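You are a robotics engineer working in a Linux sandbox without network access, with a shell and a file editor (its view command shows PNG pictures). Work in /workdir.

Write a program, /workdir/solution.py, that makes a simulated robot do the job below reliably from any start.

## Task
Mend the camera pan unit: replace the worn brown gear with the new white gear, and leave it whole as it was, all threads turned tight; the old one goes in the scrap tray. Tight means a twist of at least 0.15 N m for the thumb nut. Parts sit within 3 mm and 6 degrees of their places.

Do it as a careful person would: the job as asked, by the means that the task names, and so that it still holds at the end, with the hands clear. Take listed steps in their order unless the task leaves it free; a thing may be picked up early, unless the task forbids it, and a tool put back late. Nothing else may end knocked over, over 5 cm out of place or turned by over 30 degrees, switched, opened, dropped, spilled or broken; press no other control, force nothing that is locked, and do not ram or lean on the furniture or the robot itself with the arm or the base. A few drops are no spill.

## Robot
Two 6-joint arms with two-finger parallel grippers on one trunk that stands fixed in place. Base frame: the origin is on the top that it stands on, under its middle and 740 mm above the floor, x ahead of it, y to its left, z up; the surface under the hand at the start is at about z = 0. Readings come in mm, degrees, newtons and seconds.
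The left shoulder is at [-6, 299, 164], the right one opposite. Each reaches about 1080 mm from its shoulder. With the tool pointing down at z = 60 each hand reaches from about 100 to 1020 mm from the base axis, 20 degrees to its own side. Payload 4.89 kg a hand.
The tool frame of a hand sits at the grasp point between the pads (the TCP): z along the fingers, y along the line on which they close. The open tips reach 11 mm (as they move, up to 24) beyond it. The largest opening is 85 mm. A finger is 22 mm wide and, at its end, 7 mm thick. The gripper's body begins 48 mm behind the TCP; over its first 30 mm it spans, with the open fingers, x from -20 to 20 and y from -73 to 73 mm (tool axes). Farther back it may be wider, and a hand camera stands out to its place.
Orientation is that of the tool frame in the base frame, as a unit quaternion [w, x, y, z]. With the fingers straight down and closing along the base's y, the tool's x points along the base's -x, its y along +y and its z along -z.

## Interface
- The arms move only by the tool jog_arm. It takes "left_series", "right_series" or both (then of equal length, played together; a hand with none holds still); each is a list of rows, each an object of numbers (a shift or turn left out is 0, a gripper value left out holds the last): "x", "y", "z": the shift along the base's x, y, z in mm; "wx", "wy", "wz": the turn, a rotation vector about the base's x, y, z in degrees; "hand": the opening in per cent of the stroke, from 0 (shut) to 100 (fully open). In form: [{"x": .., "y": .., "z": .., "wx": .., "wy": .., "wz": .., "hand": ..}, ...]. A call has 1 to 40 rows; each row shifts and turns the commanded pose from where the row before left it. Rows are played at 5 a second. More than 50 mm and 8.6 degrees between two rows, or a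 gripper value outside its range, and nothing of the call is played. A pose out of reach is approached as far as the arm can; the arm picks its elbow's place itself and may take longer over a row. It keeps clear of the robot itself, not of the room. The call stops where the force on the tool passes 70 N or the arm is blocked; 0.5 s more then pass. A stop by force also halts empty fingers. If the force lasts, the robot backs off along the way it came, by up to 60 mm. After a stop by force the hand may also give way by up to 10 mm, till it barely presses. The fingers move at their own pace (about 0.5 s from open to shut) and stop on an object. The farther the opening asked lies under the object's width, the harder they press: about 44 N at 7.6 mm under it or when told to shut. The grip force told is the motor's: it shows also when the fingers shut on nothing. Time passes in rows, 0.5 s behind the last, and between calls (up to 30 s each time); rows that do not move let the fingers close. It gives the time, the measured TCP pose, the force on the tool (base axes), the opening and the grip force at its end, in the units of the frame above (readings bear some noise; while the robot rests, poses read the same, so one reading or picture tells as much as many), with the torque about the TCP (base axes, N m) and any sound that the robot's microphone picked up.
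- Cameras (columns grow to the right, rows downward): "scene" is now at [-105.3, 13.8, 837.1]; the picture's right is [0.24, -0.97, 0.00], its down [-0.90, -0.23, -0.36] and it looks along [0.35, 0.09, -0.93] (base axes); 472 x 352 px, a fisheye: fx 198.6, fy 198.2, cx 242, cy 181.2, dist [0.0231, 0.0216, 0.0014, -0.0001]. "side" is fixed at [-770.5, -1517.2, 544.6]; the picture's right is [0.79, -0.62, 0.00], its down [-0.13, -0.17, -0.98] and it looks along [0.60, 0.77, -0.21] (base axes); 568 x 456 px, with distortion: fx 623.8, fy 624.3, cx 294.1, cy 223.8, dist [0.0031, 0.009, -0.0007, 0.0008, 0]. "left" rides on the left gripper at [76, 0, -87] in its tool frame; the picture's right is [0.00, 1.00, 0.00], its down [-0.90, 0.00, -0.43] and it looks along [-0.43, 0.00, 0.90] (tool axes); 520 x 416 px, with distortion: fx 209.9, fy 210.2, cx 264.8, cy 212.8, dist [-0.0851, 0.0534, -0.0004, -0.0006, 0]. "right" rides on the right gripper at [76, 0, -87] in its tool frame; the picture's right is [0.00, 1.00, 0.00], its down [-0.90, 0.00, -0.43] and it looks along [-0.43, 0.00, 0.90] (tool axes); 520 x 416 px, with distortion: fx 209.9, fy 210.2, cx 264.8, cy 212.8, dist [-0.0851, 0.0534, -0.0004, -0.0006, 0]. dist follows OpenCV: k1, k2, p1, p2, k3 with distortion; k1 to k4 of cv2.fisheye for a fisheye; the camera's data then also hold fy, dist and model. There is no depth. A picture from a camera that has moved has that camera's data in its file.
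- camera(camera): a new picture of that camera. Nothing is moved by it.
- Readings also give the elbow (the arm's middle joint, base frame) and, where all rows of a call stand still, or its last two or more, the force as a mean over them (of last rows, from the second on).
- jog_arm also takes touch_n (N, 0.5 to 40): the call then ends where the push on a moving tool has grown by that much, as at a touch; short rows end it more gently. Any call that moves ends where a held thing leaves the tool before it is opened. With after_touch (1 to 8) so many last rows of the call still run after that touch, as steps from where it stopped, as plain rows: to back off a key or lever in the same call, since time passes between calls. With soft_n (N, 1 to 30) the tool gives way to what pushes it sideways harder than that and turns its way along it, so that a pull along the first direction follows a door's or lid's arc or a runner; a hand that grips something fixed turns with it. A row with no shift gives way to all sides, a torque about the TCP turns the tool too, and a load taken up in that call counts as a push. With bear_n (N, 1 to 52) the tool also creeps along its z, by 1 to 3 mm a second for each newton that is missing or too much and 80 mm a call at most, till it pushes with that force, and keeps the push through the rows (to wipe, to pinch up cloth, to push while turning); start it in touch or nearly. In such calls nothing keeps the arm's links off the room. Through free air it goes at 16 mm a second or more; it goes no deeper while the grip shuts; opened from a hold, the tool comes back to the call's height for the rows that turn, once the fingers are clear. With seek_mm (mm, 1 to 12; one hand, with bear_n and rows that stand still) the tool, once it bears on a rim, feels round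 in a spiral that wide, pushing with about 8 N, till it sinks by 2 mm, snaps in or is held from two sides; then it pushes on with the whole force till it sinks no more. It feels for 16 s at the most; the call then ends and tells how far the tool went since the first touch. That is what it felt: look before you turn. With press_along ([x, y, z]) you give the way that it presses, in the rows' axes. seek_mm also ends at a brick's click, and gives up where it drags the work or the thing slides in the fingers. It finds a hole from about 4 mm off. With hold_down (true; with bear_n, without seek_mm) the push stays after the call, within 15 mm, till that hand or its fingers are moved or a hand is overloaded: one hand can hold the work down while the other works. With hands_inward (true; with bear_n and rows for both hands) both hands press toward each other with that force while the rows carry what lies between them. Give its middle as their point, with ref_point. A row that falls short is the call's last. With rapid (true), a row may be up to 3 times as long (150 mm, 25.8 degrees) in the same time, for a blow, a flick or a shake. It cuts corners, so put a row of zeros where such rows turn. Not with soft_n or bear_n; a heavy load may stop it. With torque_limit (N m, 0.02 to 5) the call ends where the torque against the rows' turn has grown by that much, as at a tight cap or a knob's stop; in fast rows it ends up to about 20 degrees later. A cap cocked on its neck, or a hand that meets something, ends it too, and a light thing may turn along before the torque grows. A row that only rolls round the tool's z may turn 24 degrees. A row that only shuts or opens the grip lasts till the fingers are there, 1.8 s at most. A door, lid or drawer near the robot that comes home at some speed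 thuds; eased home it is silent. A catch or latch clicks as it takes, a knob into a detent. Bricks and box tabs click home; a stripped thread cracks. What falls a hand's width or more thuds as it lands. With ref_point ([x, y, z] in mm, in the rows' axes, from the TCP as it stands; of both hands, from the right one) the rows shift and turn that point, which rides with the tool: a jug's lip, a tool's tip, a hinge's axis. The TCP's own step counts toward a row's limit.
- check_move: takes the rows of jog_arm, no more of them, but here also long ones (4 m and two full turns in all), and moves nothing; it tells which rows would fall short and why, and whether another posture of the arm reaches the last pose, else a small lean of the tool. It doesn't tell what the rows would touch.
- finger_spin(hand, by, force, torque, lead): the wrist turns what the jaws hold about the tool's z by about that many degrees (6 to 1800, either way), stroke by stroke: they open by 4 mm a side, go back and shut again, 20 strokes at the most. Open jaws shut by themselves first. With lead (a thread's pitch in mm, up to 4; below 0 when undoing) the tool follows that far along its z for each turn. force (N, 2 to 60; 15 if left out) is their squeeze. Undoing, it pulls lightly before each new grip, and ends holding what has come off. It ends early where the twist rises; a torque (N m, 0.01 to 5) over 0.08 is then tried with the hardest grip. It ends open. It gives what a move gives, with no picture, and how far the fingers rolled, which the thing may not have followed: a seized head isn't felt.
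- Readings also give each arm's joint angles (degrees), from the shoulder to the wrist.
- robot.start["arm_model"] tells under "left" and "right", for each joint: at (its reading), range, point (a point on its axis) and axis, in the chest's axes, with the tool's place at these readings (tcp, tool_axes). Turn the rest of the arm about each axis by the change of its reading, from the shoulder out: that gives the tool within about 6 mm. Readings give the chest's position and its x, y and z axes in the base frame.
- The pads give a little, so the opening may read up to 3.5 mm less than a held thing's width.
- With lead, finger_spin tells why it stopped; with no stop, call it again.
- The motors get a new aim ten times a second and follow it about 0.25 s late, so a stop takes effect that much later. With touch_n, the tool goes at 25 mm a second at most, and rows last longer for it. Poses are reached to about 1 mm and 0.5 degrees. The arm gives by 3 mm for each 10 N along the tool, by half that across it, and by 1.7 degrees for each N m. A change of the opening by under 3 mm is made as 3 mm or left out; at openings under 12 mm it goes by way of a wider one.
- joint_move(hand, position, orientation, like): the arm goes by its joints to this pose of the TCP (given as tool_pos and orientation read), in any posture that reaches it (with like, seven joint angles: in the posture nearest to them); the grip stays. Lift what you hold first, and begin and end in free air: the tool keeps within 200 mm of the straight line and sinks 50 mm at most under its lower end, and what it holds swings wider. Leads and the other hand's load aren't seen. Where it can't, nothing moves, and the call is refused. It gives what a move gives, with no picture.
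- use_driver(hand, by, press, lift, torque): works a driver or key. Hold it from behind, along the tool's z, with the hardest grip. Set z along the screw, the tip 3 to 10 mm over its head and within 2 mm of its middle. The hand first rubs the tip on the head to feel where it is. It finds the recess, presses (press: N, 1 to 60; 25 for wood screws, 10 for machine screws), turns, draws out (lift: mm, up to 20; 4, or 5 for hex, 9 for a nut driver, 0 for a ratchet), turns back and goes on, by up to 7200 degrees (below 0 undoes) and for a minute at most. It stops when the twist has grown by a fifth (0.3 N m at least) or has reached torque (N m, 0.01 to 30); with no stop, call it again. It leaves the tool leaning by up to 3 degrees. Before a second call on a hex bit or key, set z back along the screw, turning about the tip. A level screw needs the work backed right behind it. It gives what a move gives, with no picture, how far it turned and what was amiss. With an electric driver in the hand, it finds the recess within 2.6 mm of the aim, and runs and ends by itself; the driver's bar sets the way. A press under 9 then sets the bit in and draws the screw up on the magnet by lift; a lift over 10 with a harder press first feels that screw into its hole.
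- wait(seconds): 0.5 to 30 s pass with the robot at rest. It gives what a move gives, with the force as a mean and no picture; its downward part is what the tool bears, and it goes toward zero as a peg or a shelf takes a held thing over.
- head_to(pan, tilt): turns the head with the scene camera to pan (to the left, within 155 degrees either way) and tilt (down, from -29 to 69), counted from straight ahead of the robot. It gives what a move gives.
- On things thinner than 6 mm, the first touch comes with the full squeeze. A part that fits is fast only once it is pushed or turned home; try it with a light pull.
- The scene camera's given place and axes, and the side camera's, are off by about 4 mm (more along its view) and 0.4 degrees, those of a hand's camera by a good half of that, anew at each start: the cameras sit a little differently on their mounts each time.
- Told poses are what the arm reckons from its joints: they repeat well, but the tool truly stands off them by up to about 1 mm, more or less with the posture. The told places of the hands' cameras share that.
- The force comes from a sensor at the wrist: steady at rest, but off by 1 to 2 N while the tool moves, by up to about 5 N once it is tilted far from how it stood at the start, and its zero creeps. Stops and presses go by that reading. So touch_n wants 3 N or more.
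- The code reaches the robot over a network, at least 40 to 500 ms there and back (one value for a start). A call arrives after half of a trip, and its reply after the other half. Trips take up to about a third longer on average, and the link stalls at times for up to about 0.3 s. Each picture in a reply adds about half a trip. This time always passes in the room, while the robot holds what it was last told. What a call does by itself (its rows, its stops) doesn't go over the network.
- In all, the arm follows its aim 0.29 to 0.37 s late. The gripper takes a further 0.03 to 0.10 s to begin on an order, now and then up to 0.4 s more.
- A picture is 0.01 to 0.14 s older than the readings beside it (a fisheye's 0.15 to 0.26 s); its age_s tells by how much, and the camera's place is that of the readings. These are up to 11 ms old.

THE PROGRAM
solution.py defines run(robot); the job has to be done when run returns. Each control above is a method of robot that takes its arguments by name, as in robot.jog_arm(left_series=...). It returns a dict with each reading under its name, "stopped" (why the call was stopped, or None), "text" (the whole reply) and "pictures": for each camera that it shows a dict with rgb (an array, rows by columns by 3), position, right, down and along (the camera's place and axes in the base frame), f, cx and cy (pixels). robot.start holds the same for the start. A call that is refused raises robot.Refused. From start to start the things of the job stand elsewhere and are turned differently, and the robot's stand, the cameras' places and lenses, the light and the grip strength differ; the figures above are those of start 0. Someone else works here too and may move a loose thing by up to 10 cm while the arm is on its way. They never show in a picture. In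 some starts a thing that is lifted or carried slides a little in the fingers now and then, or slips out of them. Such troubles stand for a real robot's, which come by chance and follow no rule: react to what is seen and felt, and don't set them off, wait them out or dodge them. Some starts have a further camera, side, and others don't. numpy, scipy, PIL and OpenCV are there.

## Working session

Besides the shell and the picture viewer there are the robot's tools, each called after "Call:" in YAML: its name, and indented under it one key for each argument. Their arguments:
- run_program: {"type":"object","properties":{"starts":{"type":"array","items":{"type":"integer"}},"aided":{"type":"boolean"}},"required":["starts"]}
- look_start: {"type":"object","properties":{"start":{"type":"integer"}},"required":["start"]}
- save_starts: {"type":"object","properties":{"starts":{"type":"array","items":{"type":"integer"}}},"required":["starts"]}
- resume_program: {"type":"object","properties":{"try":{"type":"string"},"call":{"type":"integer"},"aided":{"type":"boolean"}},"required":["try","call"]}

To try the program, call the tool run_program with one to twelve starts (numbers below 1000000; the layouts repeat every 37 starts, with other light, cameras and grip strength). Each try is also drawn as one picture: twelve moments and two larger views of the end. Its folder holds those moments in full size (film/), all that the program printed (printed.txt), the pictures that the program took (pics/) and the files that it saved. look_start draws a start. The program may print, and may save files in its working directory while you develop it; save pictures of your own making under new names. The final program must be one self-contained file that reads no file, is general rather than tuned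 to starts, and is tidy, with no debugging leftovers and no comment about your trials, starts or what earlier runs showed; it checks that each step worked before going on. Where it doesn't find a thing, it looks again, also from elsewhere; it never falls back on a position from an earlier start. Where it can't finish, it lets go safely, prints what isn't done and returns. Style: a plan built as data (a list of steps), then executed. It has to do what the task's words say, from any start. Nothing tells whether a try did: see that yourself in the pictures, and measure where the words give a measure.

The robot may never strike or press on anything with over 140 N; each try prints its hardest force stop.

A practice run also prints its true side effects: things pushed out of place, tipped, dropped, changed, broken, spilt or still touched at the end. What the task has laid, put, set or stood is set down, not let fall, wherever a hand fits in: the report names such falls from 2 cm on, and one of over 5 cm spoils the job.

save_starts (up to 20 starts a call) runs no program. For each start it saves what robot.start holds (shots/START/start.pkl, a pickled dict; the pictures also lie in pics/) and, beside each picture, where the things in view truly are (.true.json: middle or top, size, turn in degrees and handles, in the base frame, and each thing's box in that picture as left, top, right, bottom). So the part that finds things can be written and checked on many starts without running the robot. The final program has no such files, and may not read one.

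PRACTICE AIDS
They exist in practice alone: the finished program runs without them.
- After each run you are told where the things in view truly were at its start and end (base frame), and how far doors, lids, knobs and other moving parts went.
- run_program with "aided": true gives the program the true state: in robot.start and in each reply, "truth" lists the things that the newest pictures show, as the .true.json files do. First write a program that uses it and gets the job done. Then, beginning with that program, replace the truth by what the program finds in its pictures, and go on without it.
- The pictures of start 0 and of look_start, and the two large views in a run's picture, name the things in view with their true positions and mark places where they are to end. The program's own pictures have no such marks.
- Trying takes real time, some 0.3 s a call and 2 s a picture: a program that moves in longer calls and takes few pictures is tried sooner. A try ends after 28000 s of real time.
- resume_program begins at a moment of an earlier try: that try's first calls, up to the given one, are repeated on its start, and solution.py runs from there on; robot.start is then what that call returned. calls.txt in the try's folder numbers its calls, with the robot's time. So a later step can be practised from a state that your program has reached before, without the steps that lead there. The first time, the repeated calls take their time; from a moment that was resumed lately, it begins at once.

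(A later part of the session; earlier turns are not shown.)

```bash
cd /workdir && wc -l src/*.py && cat mk.sh && cat src/a_head.py src/b_arm.py
```

```text
   47 src/a_head.py
  133 src/b_arm.py
  196 src/c_view.py
  269 src/d_find.py
   55 src/dev.py
  240 src/e_hand.py
  322 src/f_job.py
   26 src/x_base.py
   38 src/x_end.py
   53 src/x_lift.py
   79 src/x_plate.py
   26 src/x_spin.py
   55 src/x_survey.py
   64 src/z_dev.py
 1603 total
#!/bin/bash
cd /workdir
P="src/a_head.py src/b_arm.py src/c_view.py src/d_find.py src/e_hand.py src/f_job.py"
if [ "$1" = final ]; then cat $P > solution.py; else cat $P src/dev.py src/z_dev.py $1 > solution.py; fi
cat $P > whole.py
python3 -c "import ast;ast.parse(open('solution.py').read())" && wc -l solution.py
"""Mend the camera pan unit: swap the worn brown gear for the new white one.

Lengths are in mm and angles in degrees, in the robot's base frame. The unit's own frame has
u along its row of axles (from the motor towards the output shaft) and v to the left of that.
"""
import collections
import contextlib
import functools
import itertools
from dataclasses import dataclass, replace

import cv2
import numpy as np
from scipy import ndimage
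from scipy.optimize import least_squares
from scipy.spatial.transform import Rotation


class Trouble(Exception):
    """A step did not work out."""


class OutOfReach(Trouble):
    """This arm has no free pose for what was asked of it."""


def wrap(angle):
    return (angle + 180.0) % 360.0 - 180.0


def along(angle):
    return np.stack([np.cos(np.radians(angle)), np.sin(np.radians(angle))], -1)


def turned(points, angle):
    """Plane points turned about the origin."""
    points = np.asarray(points, float)
    return points[..., :1] * along(angle) + points[..., 1:2] * along(angle + 90.0)


def unit(vectors):
    return vectors / np.maximum(np.linalg.norm(vectors, axis=-1, keepdims=True), 1e-9)


def at_height(xy, z):
    xy = np.asarray(xy, float)[..., :2]
    return np.concatenate([xy, np.broadcast_to(z, xy.shape[:-1])[..., None]], -1)


# ------------------------------------------------------------------------------------------ arms

def tool_axes(yaw):
    """Fingers straight down, closing across `yaw`; the hand camera is on the side opposite to `yaw`."""
    return Rotation.from_euler("z", yaw, degrees=True).as_matrix() @ np.diag([-1.0, 1.0, -1.0])


class Arm:
    """One arm, with the fingers always pointing down, so that a pose is a point and a yaw."""

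    WRIST_OFFSET = 134.0
    TWIST_LIMIT = 168.0
    STROKE = 85.0

    def __init__(self, robot, side):
        self.robot, self.side = robot, side
        self.sign = 1.0 if side == "left" else -1.0
        self.base = np.array(robot.start["arm_model"][side]["point"][0][:2])
        self.elbow_room = np.inf
        self.aim, self.aim_axes = np.zeros(3), np.eye(3)
        self.read(robot.start, trust=1.0)

    def read(self, reply, trust):
        w, x, y, z = reply[self.side + "_orientation"]
        self.pos = np.array(reply[self.side + "_tool_pos"], float)
        self.axes = Rotation.from_quat([x, y, z, w]).as_matrix()
        self.force = np.array(reply[self.side + "_wrist_force"], float)
        self.width = reply[self.side + "_grip_width"]
        self.stopped, self.text = reply["stopped"], reply["text"]
        self.rebase(trust)

    def rebase(self, trust):
        """Draw the reckoned commanded pose, from which all rows count, towards the measured one."""
        drift = Rotation.from_matrix(self.axes @ self.aim_axes.T).as_rotvec()
        self.aim = self.aim + trust * (self.pos - self.aim)
        self.aim_axes = Rotation.from_rotvec(trust * drift).as_matrix() @ self.aim_axes

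    @property
    def yaw(self):
        return np.degrees(np.arctan2(-self.axes[1, 0], -self.axes[0, 0]))

    def radius(self, point):
        return np.linalg.norm(np.asarray(point)[..., :2] - self.base, axis=-1)

    def spans(self, point):
        """Whether the arm can work there. The nearer to its base, the farther the elbow stands out behind."""
        radius = self.radius(point)
        elbow = self.base[1] - 1.11 * (505.0 - radius) * along(self.heading(point))[..., 1]
        return (radius > 245.0) & (radius < 885.0) & (self.sign * elbow < self.elbow_room)

    def heading(self, point):
        """The way the arm points when the tool is at `point`."""
        dx, dy = np.moveaxis(np.asarray(point)[..., :2] - self.base, -1, 0)
        aside = np.arcsin(self.WRIST_OFFSET / np.maximum(np.hypot(dx, dy), self.WRIST_OFFSET))
        return np.degrees(np.arctan2(dy, dx) + self.sign * aside)

    def twist(self, point, yaw):
        return wrap(yaw - self.heading(point))

    def rows_to(self, point, yaw, step):
        """Rows along a straight line, with the wrist turning the way round that it is free to."""
        twists = self.twist(self.aim, self.yaw), self.twist(point, yaw)
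        for count in itertools.count(1):
            path = np.linspace(self.aim, point, count + 1)
            yaws = np.unwrap(self.heading(path), period=360) + np.linspace(*twists, count + 1)
            if np.linalg.norm(path[1] - path[0]) <= step and np.abs(np.diff(yaws)).max() <= 7.5:
                break
        axes = [self.aim_axes] + [tool_axes(a) for a in yaws[1:]]
        return [np.r_[path[i + 1] - path[i], Rotation.from_matrix(axes[i + 1] @ axes[i].T).as_rotvec(degrees=True)]
                for i in range(count)]

    def series(self, rows, opening=None):
        extra = {} if opening is None else {"hand": 100.0 * opening / self.STROKE}
        return {self.side + "_series": [dict(zip(("x", "y", "z", "wx", "wy", "wz"), map(float, row)), **extra)
                                        for row in rows]}

    def play(self, rows, opening=None, **options):
        """Play rows of six numbers; tells whether they ran to their end."""
        for first in range(0, len(rows), 40):
            batch = rows[first:first + 40]
            reply = self.robot.jog_arm(**self.series(batch, opening), **options)
            for row in batch:
                self.aim = self.aim + row[:3]
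                self.aim_axes = Rotation.from_rotvec(row[3:], degrees=True).as_matrix() @ self.aim_axes
            upset = reply["stopped"] or "bear_n" in options or "out of reach" in reply["text"]
            self.read(reply, trust=1.0 if upset else 0.2)
            if self.stopped:
                return False
        return True

    def move(self, point, yaw, opening=None, step=45.0, within=2.0, **options):
        """Go to a pose and correct what is left of the way; tells whether the tool got there."""
        for _ in range(4):
            if not self.play(self.rows_to(np.asarray(point, float), yaw, step), opening, **options):
                return False
            left = max(np.linalg.norm(self.pos - point), 1.5 * abs(wrap(self.yaw - yaw)))
            if left < within:
                break
            self.rebase(0.6)
        return left < 3.0

    def lift_to(self, z, **options):
        """Go straight up or down; tells whether nothing stopped it."""
        step = options.pop("step", 45.0)
        count = max(int(np.ceil(abs(z - self.aim[2]) / step)), 1)
        return self.play([np.array([0, 0, (z - self.aim[2]) / count, 0, 0, 0])] * count, **options)

    def set_opening(self, opening):
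        self.play([np.zeros(6)], opening)

    def press(self, force, rows=2, **options):
        self.play([np.zeros(6)] * rows, bear_n=force, **options)

    def spin(self, **options):
        self.read(self.robot.finger_spin(hand=self.side, **options), trust=1.0)

    def reaches(self, poses):
        """Whether the tool can pass through these (point, yaw) poses, by the robot's own reckoning."""
        rows, last, last_twist = [], self.aim, self.twist(self.aim, self.yaw)
        for point, yaw in poses:
            twist = self.twist(point, yaw)
            turn = wrap(self.heading(point) - self.heading(last)) + twist - last_twist
            rows.append(np.r_[point - last, 0.0, 0.0, turn])
            last, last_twist = point, twist
        return "fall short" not in self.robot.check_move(**self.series(rows))["text"]

    def rest(self, twist=0.0):
        """Fold up over the arm's own base, out of the way of the other arm and of the head camera."""
        heading = -60.0 * self.sign
        point = at_height(self.base + turned([240.0, -self.sign * self.WRIST_OFFSET], heading), 680.0)
        return self.move(point, heading + twist)
```

```bash
cd /workdir && cat src/e_hand.py
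```

```text
# ----------------------------------------------------------------------------------------- hands

TRAVEL = 185.0      # height of the TCP at which hand and load pass over the unit
FINGERS = 24.5      # how far the fingertips reach beyond the TCP


@dataclass(frozen=True)
class Hold:
    """How a part sits in the fingers."""
    part: Part
    turn: float         # yaw of the hand against the part
    depth: float        # how far the part's foot is below the TCP


class Hand(Arm):
    """An arm with its camera and with what it holds, which keeps clear of the things on the bench."""

    def __init__(self, robot, side, bench):
        super().__init__(robot, side)
        self.bench = bench
        self.mount, self.calibrated, self.sighted = np.zeros(7), False, True
        self.hold = None
        self.turns_on_unit = {}
        self.view = None

    # Keeping clear

    def discs(self, points, yaws, opening, hold=None):
        """Wrist, hand and load at these poses, as upright discs: x, y, radius and height of the bottom."""
        hand = [(0, 0, 24, 48), (0, 0, 44, 78), (0, 0, 55, 130), (-78, 0, 30, 60)]
        for side in (-1, 1):
            hand += [(x, side * (opening / 2 + 3.5), 6, -FINGERS) for x in (-6, 6)]
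            hand += [(0, side * (opening / 2 + 16), 16, 8), (0, side * 52, 22, 30)]
        wrist = [(-100, 0, 50, 195), (-100, self.sign * 127, 55, 190)]
        groups = [(hand, yaws), (wrist, self.heading(points))]
        if hold:
            groups.append(([(*disc, -hold.depth) for disc in hold.part.blocks[0][0].discs], yaws - hold.turn))
        placed = []
        for group, angles in groups:
            group = np.array(group, float)
            xy = points[..., None, :2] + turned(group[:, :2], np.asarray(angles)[..., None])
            bottom = points[..., None, 2] + group[:, 3]
            placed.append(np.stack([xy[..., 0], xy[..., 1], group[:, 2] + 0 * bottom, bottom], -1))
        return np.concatenate(placed, -2)

    def choose(self, points, yaws, costs, room, roomy=20.0):
        """The index of the cheapest of these poses that has room and is within reach."""
        usable = (room > 2) & self.spans(points) & (np.abs(self.twist(points, yaws)) < self.TWIST_LIMIT)
        order = np.argsort(costs + 10 * np.maximum(roomy - room, 0), kind="stable")
        for i in order[usable[order]][:16]:
            if self.reaches([(at_height(points[i], max(points[i][2], TRAVEL)), yaws[i]), (points[i], yaws[i])]):
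                return i
        raise OutOfReach(f"the {self.side} hand has no room or reach")

    def swing(self, points, yaws):
        """How far the wrist has to turn to get to these poses."""
        return np.abs(self.twist(points, yaws) - self.twist(self.aim, self.yaw))

    def rise(self):
        if self.pos[2] < TRAVEL - 20 and not self.lift_to(TRAVEL, step=30):
            self.check_load()
            raise Trouble("the hand was stopped as it rose")

    def travel(self, point, yaw, opening=None):
        """Go up, across and down to a pose, by way of a detour where the straight line is not free."""
        self.rise()
        start, end = self.aim, at_height(point, max(point[2], TRAVEL))
        twists = self.twist(start, self.yaw), self.twist(end, yaw)
        detours = np.array([(x, y, z, twist) for x in range(140, 381, 60) for y in range(-300, 301, 100)
                            for z in (TRAVEL, 330) for twist in twists], float)
        vias = np.vstack([[*(start + end) / 2, np.mean(twists)], detours])
        paths = np.concatenate([np.linspace([*start, twists[0]], vias, 12, axis=1),
                                np.linspace(vias, [*end, twists[1]], 12, axis=1)], 1)
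        points = paths[..., :3]
        room = self.bench.room(self.discs(points, self.heading(points) + paths[..., 3], self.width, self.hold))
        costs = (np.linalg.norm(np.diff(points, axis=1), axis=-1).sum(1)
                 + 20 * np.maximum(12 - room, 0).sum(1) + 1000 * (~self.spans(points)).sum(1))
        via = vias[costs.argmin()]
        stops = [(via[:3], self.heading(via[:3]) + via[3])] if costs.argmin() else []
        stops += [(end, yaw)] if point[2] < TRAVEL - 15 else []
        for stop in stops + [(point, yaw)]:
            if not self.move(*stop, opening):
                self.check_load()
                raise OutOfReach(f"the {self.side} hand did not get where it was sent")
        self.check_load()

    @property
    def gate(self):
        """The pose through which the hand comes to its work and leaves it."""
        return np.array([300.0, 100.0 * self.sign, 480.0]), -50.0 * self.sign

    def retire(self):
        self.travel(*self.gate)
        self.rest()

    # Looking

    def picture(self):
        self.view = HandView(self.robot.camera(camera=self.side)["pictures"][self.side], self.pos, self.mount)
        return self.view

    def look(self, thing, pose, height, shun=None):
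        """Take a picture with the camera over a thing: across it if it is long, and not from the side `shun`."""
        turns, offsets = (grid.ravel() for grid in np.meshgrid(np.arange(0.0, 360, 30), [76.0, 30.0, -20.0, 120.0]))
        yaws = pose.yaw + turns
        points = at_height(pose.xy + offsets[:, None] * along(yaws), height)
        costs = 2 * np.abs(76 - offsets) + 300 * (offsets > 76) + 0.1 * self.swing(points, yaws)
        if thing in (UNIT, PLATE):
            costs += 300 * (turns % 180 != 90)
        if shun is not None:
            costs += 500 * (np.abs(wrap(yaws - shun)) < 100)
        i = self.choose(points, yaws, costs, self.bench.room(self.discs(points, yaws, self.width)), 12.0)
        self.travel(points[i], yaws[i])
        return self.picture()

    def find(self, thing):
        """Measure where a thing stands; if it is not where it was, look from higher up and from other sides."""
        pose, misses = self.bench.poses[thing], 0
        for _ in range(8):
            near = TRAVEL - 10 if thing is UNIT or thing.outline is None else 135.0
            height, shun = [(near, None), (280.0, None), (280.0, self.yaw), (380.0, self.yaw)][misses]
            view = self.look(thing, pose, height, shun)
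            seen = self.bench.recognise(view, thing, pose)
            if seen and isinstance(thing, Part) and (pose.z <= TRAY_FLOOR or np.linalg.norm(seen.xy - pose.xy) > 8):
                seen = replace(seen, z=self.floor_under(view, thing, seen))
            if seen and (thing.outline is None or misses or np.linalg.norm(seen.xy - pose.xy) > 20):
                pose, misses = seen, 0
                self.bench.poses[thing] = pose
                if thing.outline is None:
                    return pose
                continue
            if seen:
                measured, share = fit_outline(view, thing, seen)
                if share > 0.45:
                    self.bench.poses[thing] = measured
                    return measured
            misses += 1
            if misses == 4:
                break
        raise Trouble(f"the {thing.name} is not to be found")

    def floor_under(self, view, part, pose):
        """The height of what a part stands on; if that is a tray, the tray is placed afresh as well."""
        around = replace(part.blocks[0][0], band=14)
        for thing, colour in ((SPARES_TRAY, "blue"), (SCRAP_TRAY, "red")):
            if colour_share(view, colour, around, 0.0, pose) > 0.5:
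                self.bench.poses[thing] = self.bench.recognise(view, thing, self.bench.poses[thing]) or pose
                return TRAY_FLOOR
        return 0.0

    def calibrate(self):
        """Work out how the camera sits on the hand from pictures of the housing taken from all sides."""
        pose = self.bench.poses[UNIT]
        views = []
        for shun in (None, self.yaw, None):
            views.append(self.look(UNIT, pose, 290.0, shun))
            seen = self.bench.recognise(views[-1], UNIT, pose)
            if seen:
                break
        else:
            raise Trouble("the pan unit is not to be found")
        self.bench.poses[UNIT] = pose = fit_outline(views[-1], UNIT, seen, 6.0)[0]
        views = views[-1:]
        stands = [(90, -40), (90, 40), (-90, -40), (-90, 40), (0, -26), (180, 26)]
        stands = [(pose.place([u, 0, TRAVEL - 10]) + at_height(76 * along(pose.yaw + turn), 0), pose.yaw + turn)
                  for turn, u in stands]
        for point, yaw in sorted(stands, key=lambda stand: self.twist(*stand)):
            room = self.bench.room(self.discs(point[None], [yaw], self.width))
            try:
                self.choose(point[None], np.array([yaw]), 0.0, room - 6)
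            except OutOfReach:
                continue
            self.travel(point, yaw)
            views.append(self.picture())
        if len(views) < 3:
            raise OutOfReach(f"the {self.side} hand cannot look at the unit from enough sides")
        self.mount, self.bench.poses[UNIT] = fit_mount(views, UNIT, pose)
        self.calibrated = True

    # Handling

    def check_load(self):
        """Notice a part that has left the fingers; it will be looked for below the hand."""
        hold = self.hold
        if hold and self.width < hold.part.width - 4:
            self.hold = None
            self.bench.lose(hold.part, Pose(*self.pos[:2], self.yaw - hold.turn))
            raise Trouble(f"the {hold.part.name} slipped out of the fingers")

    def plate_shift(self):
        """How far ahead of the TCP the middle of the held plate is, measured on its end under the camera."""
        view, centred = self.picture(), Pose(*self.pos[:2], self.yaw, self.pos[2] - self.hold.depth)
        end = replace(PLATE, outline=PLATE.outline[PLATE.outline[:, 3] < -0.5])
        beyond = misfit(view, *find_edges(view, end, centred, 9.0), centred)
        return -np.median(beyond) if len(beyond) > 3 else 0.0

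    def feel_down(self, z, step=2.0):
        """Go down to a height, or until the hand or its load touches something; tells whether it did."""
        return not self.lift_to(z, step=step, touch_n=3.5)

    def feel_top(self, part):
        """Touch a part on the unit with shut fingers, to make sure that it is all the way down."""
        top = part.seat + part.height + FINGERS
        self.lift_to(top + 16)
        self.set_opening(0.0)
        home = self.feel_down(top - 4, step=1.5) and abs(self.pos[2] - top) < 2.0
        self.rise()
        if not home:
            raise Trouble(f"the {part.name} is not down in its place")

    def straddle(self, part, pose, on_pin):
        """Bring the open fingers down on both sides of a part, turned as they will have to be on the unit."""
        turns = np.array(part.turns if on_pin or part.period else np.arange(0, 360, 20), float)
        depth = max(part.grip, FINGERS - 1 - pose.z + TRAY_FLOOR * (pose.z == TRAY_FLOOR))
        points, yaws = np.tile(pose.place([0, 0, depth]), (len(turns), 1)), pose.yaw + turns
        costs = 0.1 * self.swing(points, yaws)
        if part.fit != "thread":
            costs += 0.3 * (np.abs(wrap(2 * turns)) + np.abs(wrap(turns - self.turns_on_unit.get(part, turns))))
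        ignore = [part, UNIT, *self.bench.seated] if on_pin else [part]
        i = self.choose(points, yaws, costs, self.bench.room(self.discs(points, yaws, part.opening), ignore))
        top = max(pose.z + part.height, part.pin * on_pin)
        self.travel(at_height(pose.xy, top + FINGERS + 8), yaws[i], part.opening)
        self.move(points[i], yaws[i], step=4.0, touch_n=5.0)
        if self.pos[2] > points[i][2] + 1.5:
            raise Trouble(f"the fingers met something on their way down to the {part.name}")
        if on_pin:
            self.turns_on_unit[part] = turns[i]
        return Hold(part, turns[i], depth)

    def grip(self, hold):
        self.set_opening(0.0)
        if abs(self.width - hold.part.width) > 2.5:
            raise Trouble(f"the fingers did not close on the {hold.part.name}")
        self.hold = hold

    def let_go(self):
        self.set_opening(self.hold.part.opening)
        self.hold = None
```

```bash
cd /workdir && cat src/f_job.py
```

```text
# --------------------------------------------------------------------------------------- the job

TIGHTENING_TORQUE = 0.25
THREAD_PITCH = 1.0
SLIDE = 12.0        # how much lower than it was gripped a part may have come to sit in the fingers
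NUTS = (MOTOR_NUT, OUTPUT_NUT)


def places(spots, yaws):
    """Every spot (x, y, z) with every yaw, as rows."""
    return np.array([[*spot, yaw] for spot in spots for yaw in yaws], float)


class Job:
    """The steps of the plan. Each goes on from the state that it finds, so it can be tried again."""

    def __init__(self, robot):
        self.robot, self.bench = robot, Bench()
        self.hands = [Hand(robot, side, self.bench) for side in ("left", "right")]
        self.hand = None
        self.balks = collections.Counter()
        self.parked = set()
        self.trestle = None
        self.views = []

    # Steps

    def survey(self):
        """Fold the arms away and find the things on the bench; each new attempt adds other views."""
        pan, twist = [(0, 0), (25, 50), (-25, -50)][len(self.views) // 3 % 3]
        for hand in sorted(self.hands, key=lambda hand: hand.radius(hand.pos)):
            if hand.pos[2] < 500:
                hand.move(at_height(hand.pos, 520.0), hand.yaw, hand.STROKE)
            hand.rest(twist)
        self.robot.head_to(pan=pan, tilt=69)
        self.views += [View(self.robot.camera(camera=name)["pictures"][name]) for name in ("scene", "left", "right")]
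        if not any(view.usable for view in self.views[-2:]):
            raise Trouble("both hand cameras are dark")
        self.bench.survey([view for view in self.views if view.usable])
        for hand, view in zip(self.hands, self.views[-2:]):
            hand.sighted = view.usable
            hand.elbow_room = hand.sign * self.bench.middle + MAT_LENGTH / 2 + 15

    def find_room_for(self, plate):
        """Choose where the plate is to wait. It will lie across the nuts, so that the fingers get well round it."""
        self.engage(plate, [])
        options, costs = self.mat_places()
        self.trestle = self.best_place(Hold(plate, 0.0, FINGERS), options, costs, on_mat=True)

    def take_off(self, part):
        """Take a part off the unit and set it down nearby."""
        if part not in self.parked:
            self.engage(part, [self.bench.seat(other) for other in self.bench.seated])
            self.take(part)
            self.park()

    def scrap(self, part):
        """Take a part off the unit and stand it in the scrap tray."""
        self.engage(part, [self.bench.poses[SCRAP_TRAY]])
        tray = self.find(SCRAP_TRAY)
        self.take(part)
        spots = tray.place(at_height(list(itertools.product((0, -25, 25), (0, -18, 18))), TRAY_FLOOR))
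        options = places(spots, range(0, 360, 30))
        self.set_down(self.best_place(self.hand.hold, options, np.linalg.norm(options[:, :2] - tray.xy, axis=1)))
        pose = self.find(part)
        if pose.z != TRAY_FLOOR or Box(100, 80).distance(self.bench.poses[SCRAP_TRAY].local(pose.xy)) > 0:
            raise Trouble(f"the {part.name} is not in the scrap tray")

    def put_on(self, part):
        """Fetch a part, fit it on its pin and see that it is there."""
        self.engage(part, [self.bench.seat(part)])
        if part not in self.bench.seated:
            self.find(UNIT)
            self.take(part)
            self.fit(part)
        self.find(UNIT)
        colours, z, area, _ = part.pattern[0]
        if colour_share(self.looker.view, colours, area, z, self.bench.seat(part)) < 0.4:
            self.bench.seated.remove(part)
            self.bench.lose(part, replace(self.bench.seat(part), z=0.0))
            raise Trouble(f"the {part.name} is not to be seen on its pin")

    def tighten(self, nut):
        """Run a nut down its stud until it is tight, and feel that it has come all the way down."""
        hand = self.engage(nut, [])
        self.find(UNIT)
        hand.straddle(nut, replace(self.bench.seat(nut), z=nut.rest - 1), on_pin=True)
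        for _ in range(6):
            hand.spin(by=1800, lead=THREAD_PITCH, torque=TIGHTENING_TORQUE, force=15)
            if hand.stopped:
                break
        if "torque asked for" not in (hand.stopped or ""):
            raise Trouble(f"the {nut.name} did not come tight")
        hand.feel_top(nut)

    def withdraw(self):
        if self.hand:
            self.hand.retire()
            self.hand = None

    # What the steps are made of

    def use(self, hand):
        if hand is not self.hand:
            self.withdraw()
            self.hand = hand
            hand.move(*hand.gate)
        return hand

    def engage(self, part, goals):
        """Put the hand to work that is best placed to take a part and to get to the goals."""
        def merit(hand):
            trays = sum(hand.spans(self.bench.poses[thing].xy) for thing in (SPARES_TRAY, SCRAP_TRAY))
            return (hand.spans(self.bench.place_of(part).xy), -self.balks[hand, part],
                    all(hand.spans(goal.xy) for goal in goals), hand.sighted, part in hand.turns_on_unit,
                    hand is self.hand, trays, hand.radius(self.bench.poses[UNIT].xy))

        return self.use(max(self.hands, key=merit))

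    @property
    def looker(self):
        return max(self.hands, key=lambda hand: (hand.sighted, hand is self.hand))

    def find(self, thing):
        """Measure a thing with the working hand's camera, or with the other hand's if that one is dark."""
        worker, looker = self.hand, self.use(self.looker)
        if not looker.calibrated:
            looker.calibrate()
        pose = looker.find(thing)
        self.use(worker)
        return pose

    def take(self, part):
        """Pick a part up from the bench, or take it off its pin."""
        hand, bench = self.hand, self.bench
        on_pin = part in bench.seated | bench.fallen_on_pin
        pose = self.find(UNIT if on_pin else part)
        if on_pin:
            pose = replace(bench.seat(part), z=part.seat if part in bench.seated else part.rest)
        bench.fallen_on_pin.discard(part)
        hold = hand.straddle(part, pose, on_pin)
        if on_pin and part.fit == "thread":
            for _ in range(6):
                hand.spin(by=-1800, lead=-THREAD_PITCH, torque=0.6, force=20)
                if hand.stopped:
                    break
            if "come off" not in (hand.stopped or ""):
                raise Trouble(f"the {part.name} did not come off its stud")
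        hand.grip(hold)
        bench.seated.discard(part)
        bench.poses.pop(part, None)
        self.parked.discard(part)
        if on_pin:
            hand.lift_to(part.pin + hold.depth + 3, step=4.0)
        hand.check_load()
        hand.rise()

    def mat_places(self):
        """Places on bare mat, and what speaks against each: near the unit and within reach of both arms is best."""
        spots = at_height(Chart((260, 0), 340, 20).points.reshape(-1, 2), 0.0)
        spots = spots[(np.abs(spots[:, 0] - 250) < 180) & (self.bench.chart.value(self.bench.bare, spots) > 25)]
        options = places(spots, range(0, 360, 30))
        costs = np.linalg.norm(options[:, :2] - self.bench.poses[UNIT].xy, axis=1)
        for hand in self.hands:
            costs += np.clip(320 - hand.radius(options), 0, 100) + 100 * ~hand.spans(options)
        return options, costs

    def best_place(self, hold, options, costs=0.0, on_mat=False, ignore=()):
        """The best of these places (x, y, z, yaw) for setting a part down."""
        hand, bench = self.hand, self.bench
        points, yaws = options[:, :3] + [0, 0, hold.depth], options[:, 3] + hold.turn
        discs = hand.discs(points, yaws, hold.part.opening, hold)
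        room = bench.room(discs, ignore)
        if on_mat:
            gaps = np.maximum(bench.chart.value(bench.bare, discs) - discs[..., 2], discs[..., 3] - 20)
            room = np.minimum(room, gaps.min(-1) + 5)
        x, y, z, yaw = options[hand.choose(points, yaws, costs + 0.2 * hand.swing(points, yaws), room, 30.0)]
        return Pose(x, y, yaw, z)

    def park(self):
        """Set the held part down: nuts and plate as their trestle, anything else on a free spot of the mat."""
        hold, trestle = self.hand.hold, self.trestle
        feet = {nut: trestle.place([0.7 * nut.u, 0, 0]) for nut in NUTS} if trestle else {}
        standing = [nut for nut in feet if nut in self.parked
                    and np.linalg.norm(self.bench.poses[nut].xy - feet[nut][:2]) < 6]
        place = None
        with contextlib.suppress(OutOfReach):
            if hold.part in feet:
                place = self.best_place(hold, places([feet[hold.part]], range(0, 360, 30)))
            elif hold.part is PLATE and len(standing) == 2:
                top = trestle.place([0, 0, MOTOR_NUT.height])
                place = self.best_place(hold, places([top], [trestle.yaw, trestle.yaw + 180]), ignore=NUTS)
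        self.set_down(place or self.best_place(hold, *self.mat_places(), on_mat=True))

    def set_down(self, place):
        """Lower the held part until it, or the fingertips, touch the ground, and let go."""
        hand, bench, hold = self.hand, self.bench, self.hand.hold
        height = max(place.z + hold.depth, FINGERS - 2)
        hand.travel(at_height(place.xy, height + 28), place.yaw + hold.turn)
        touched = hand.feel_down(height - 8, step=3.0)
        hand.check_load()
        if not touched or hand.pos[2] > height + SLIDE:
            bench.bare[np.linalg.norm(bench.chart.points - place.xy, axis=-1) < 50] = 0.0
            if hold.part in (PLATE, *NUTS):
                self.trestle = None
            raise Trouble(f"the {hold.part.name} did not meet the ground where it should")
        bench.poses[hold.part] = Pose(*hand.pos[:2], hand.yaw - hold.turn, place.z)
        self.parked.add(hold.part)
        hand.let_go()
        hand.rise()

    def fit(self, part):
        """Slide the held part down its pin; snap it home if it is a push fit."""
        hand, bench, hold = self.hand, self.bench, self.hand.hold
        seat = bench.seat(part)
        turns = np.array([hold.turn] if part.period else part.turns, float)
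        points, yaws = np.tile(seat.place([0, 0, hold.depth]), (len(turns), 1)), seat.yaw + turns
        costs = 0.1 * hand.swing(points, yaws) + (part.fit != "thread") * np.abs(wrap(turns - hold.turn))
        i = hand.choose(points, yaws, costs, bench.room(hand.discs(points, yaws, part.opening), [UNIT, *bench.seated]))
        on_tip, resting, seated = (height + hold.depth for height in (part.pin, part.rest, part.seat))
        hand.travel(at_height(seat.xy, on_tip + SLIDE + 4), yaws[i])
        shift = hand.plate_shift() if part is PLATE and hand.sighted else 0.0
        hand.move(at_height(seat.xy - shift * along(yaws[i]), on_tip + SLIDE), yaws[i], within=0.8)
        for _ in range(5):
            touched = hand.feel_down(seated - 6, step=1.0 if part is PLATE else 1.5)
            hand.check_load()
            if hand.pos[2] < resting + 2:
                break
            if part is PLATE or hand.pos[2] < on_tip - 4:
                hand.press(4, rows=10, soft_n=1)
            else:
                hand.press(5, seek_mm=4)
        hand.check_load()
        home = touched and hand.pos[2] < resting + 2
        if home and part.fit == "snap":
            hand.press(20, rows=12)
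            if "snap" not in hand.text and hand.pos[2] > seated + 2:
                hand.press(22, seek_mm=3)
            hand.check_load()
            home = "snap" in hand.text or hand.pos[2] < seated + 2
        if touched and (home or hand.pos[2] < on_tip - 4):
            hand.let_go()
            if home:
                bench.seated.add(part)
            else:
                bench.lose(part, replace(seat, z=0.0))
        if not home:
            raise Trouble(f"the {part.name} does not go down its pin")
        hand.rise()

    def recover(self):
        """After a mishap: get the hand free and up, with any load set down."""
        hand = self.hand
        if hand is None:
            return
        if hand.hold:
            hand.lift_to(max(hand.pos[2], TRAVEL), step=5.0)
            hand.check_load()
            self.park()
        else:
            if hand.width < 50:
                hand.set_opening(hand.width + 14)
            hand.rise()


PLAN = [
    (Job.survey,),
    (Job.take_off, STUDY_CAMERA),
    (Job.find_room_for, PLATE),
    (Job.take_off, OUTPUT_NUT),
    (Job.take_off, MOTOR_NUT),
    (Job.take_off, PLATE),
    (Job.take_off, SPACER),
    (Job.take_off, BRASS_GEAR),
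    (Job.take_off, BLUE_GEAR),
    (Job.scrap, WORN_GEAR),
    (Job.put_on, NEW_GEAR),
    (Job.put_on, BLUE_GEAR),
    (Job.put_on, BRASS_GEAR),
    (Job.put_on, SPACER),
    (Job.put_on, PLATE),
    (Job.put_on, MOTOR_NUT),
    (Job.tighten, MOTOR_NUT),
    (Job.put_on, OUTPUT_NUT),
    (Job.tighten, OUTPUT_NUT),
    (Job.put_on, STUDY_CAMERA),
    (Job.withdraw,),
]
ATTEMPTS = 6


def describe(step):
    action, *things = step
    return " ".join([action.__name__.replace("_", " "), *(f"the {thing.name}" for thing in things)])


def attempt(job, action, *things):
    """Run an action; tells whether it worked, and prints why if it did not."""
    try:
        action(job, *things)
        return True
    except (Trouble, job.robot.Refused) as trouble:
        print(f"{describe((action, *things))}: {trouble}")
        if isinstance(trouble, OutOfReach):
            job.balks.update((job.hand, thing) for thing in things)
        return False


def run(robot):
    job = Job(robot)
    for number, step in enumerate(PLAN):
        for _ in range(ATTEMPTS):
            if attempt(job, *step):
                break
            any(attempt(job, Job.recover) for _ in range(ATTEMPTS))
        else:
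            attempt(job, Job.withdraw)
            print("Not done:", "; ".join(map(describe, PLAN[number:-1])))
            return
    print("The worn gear is in the scrap tray, and the unit is whole again with the new gear in it.")
```

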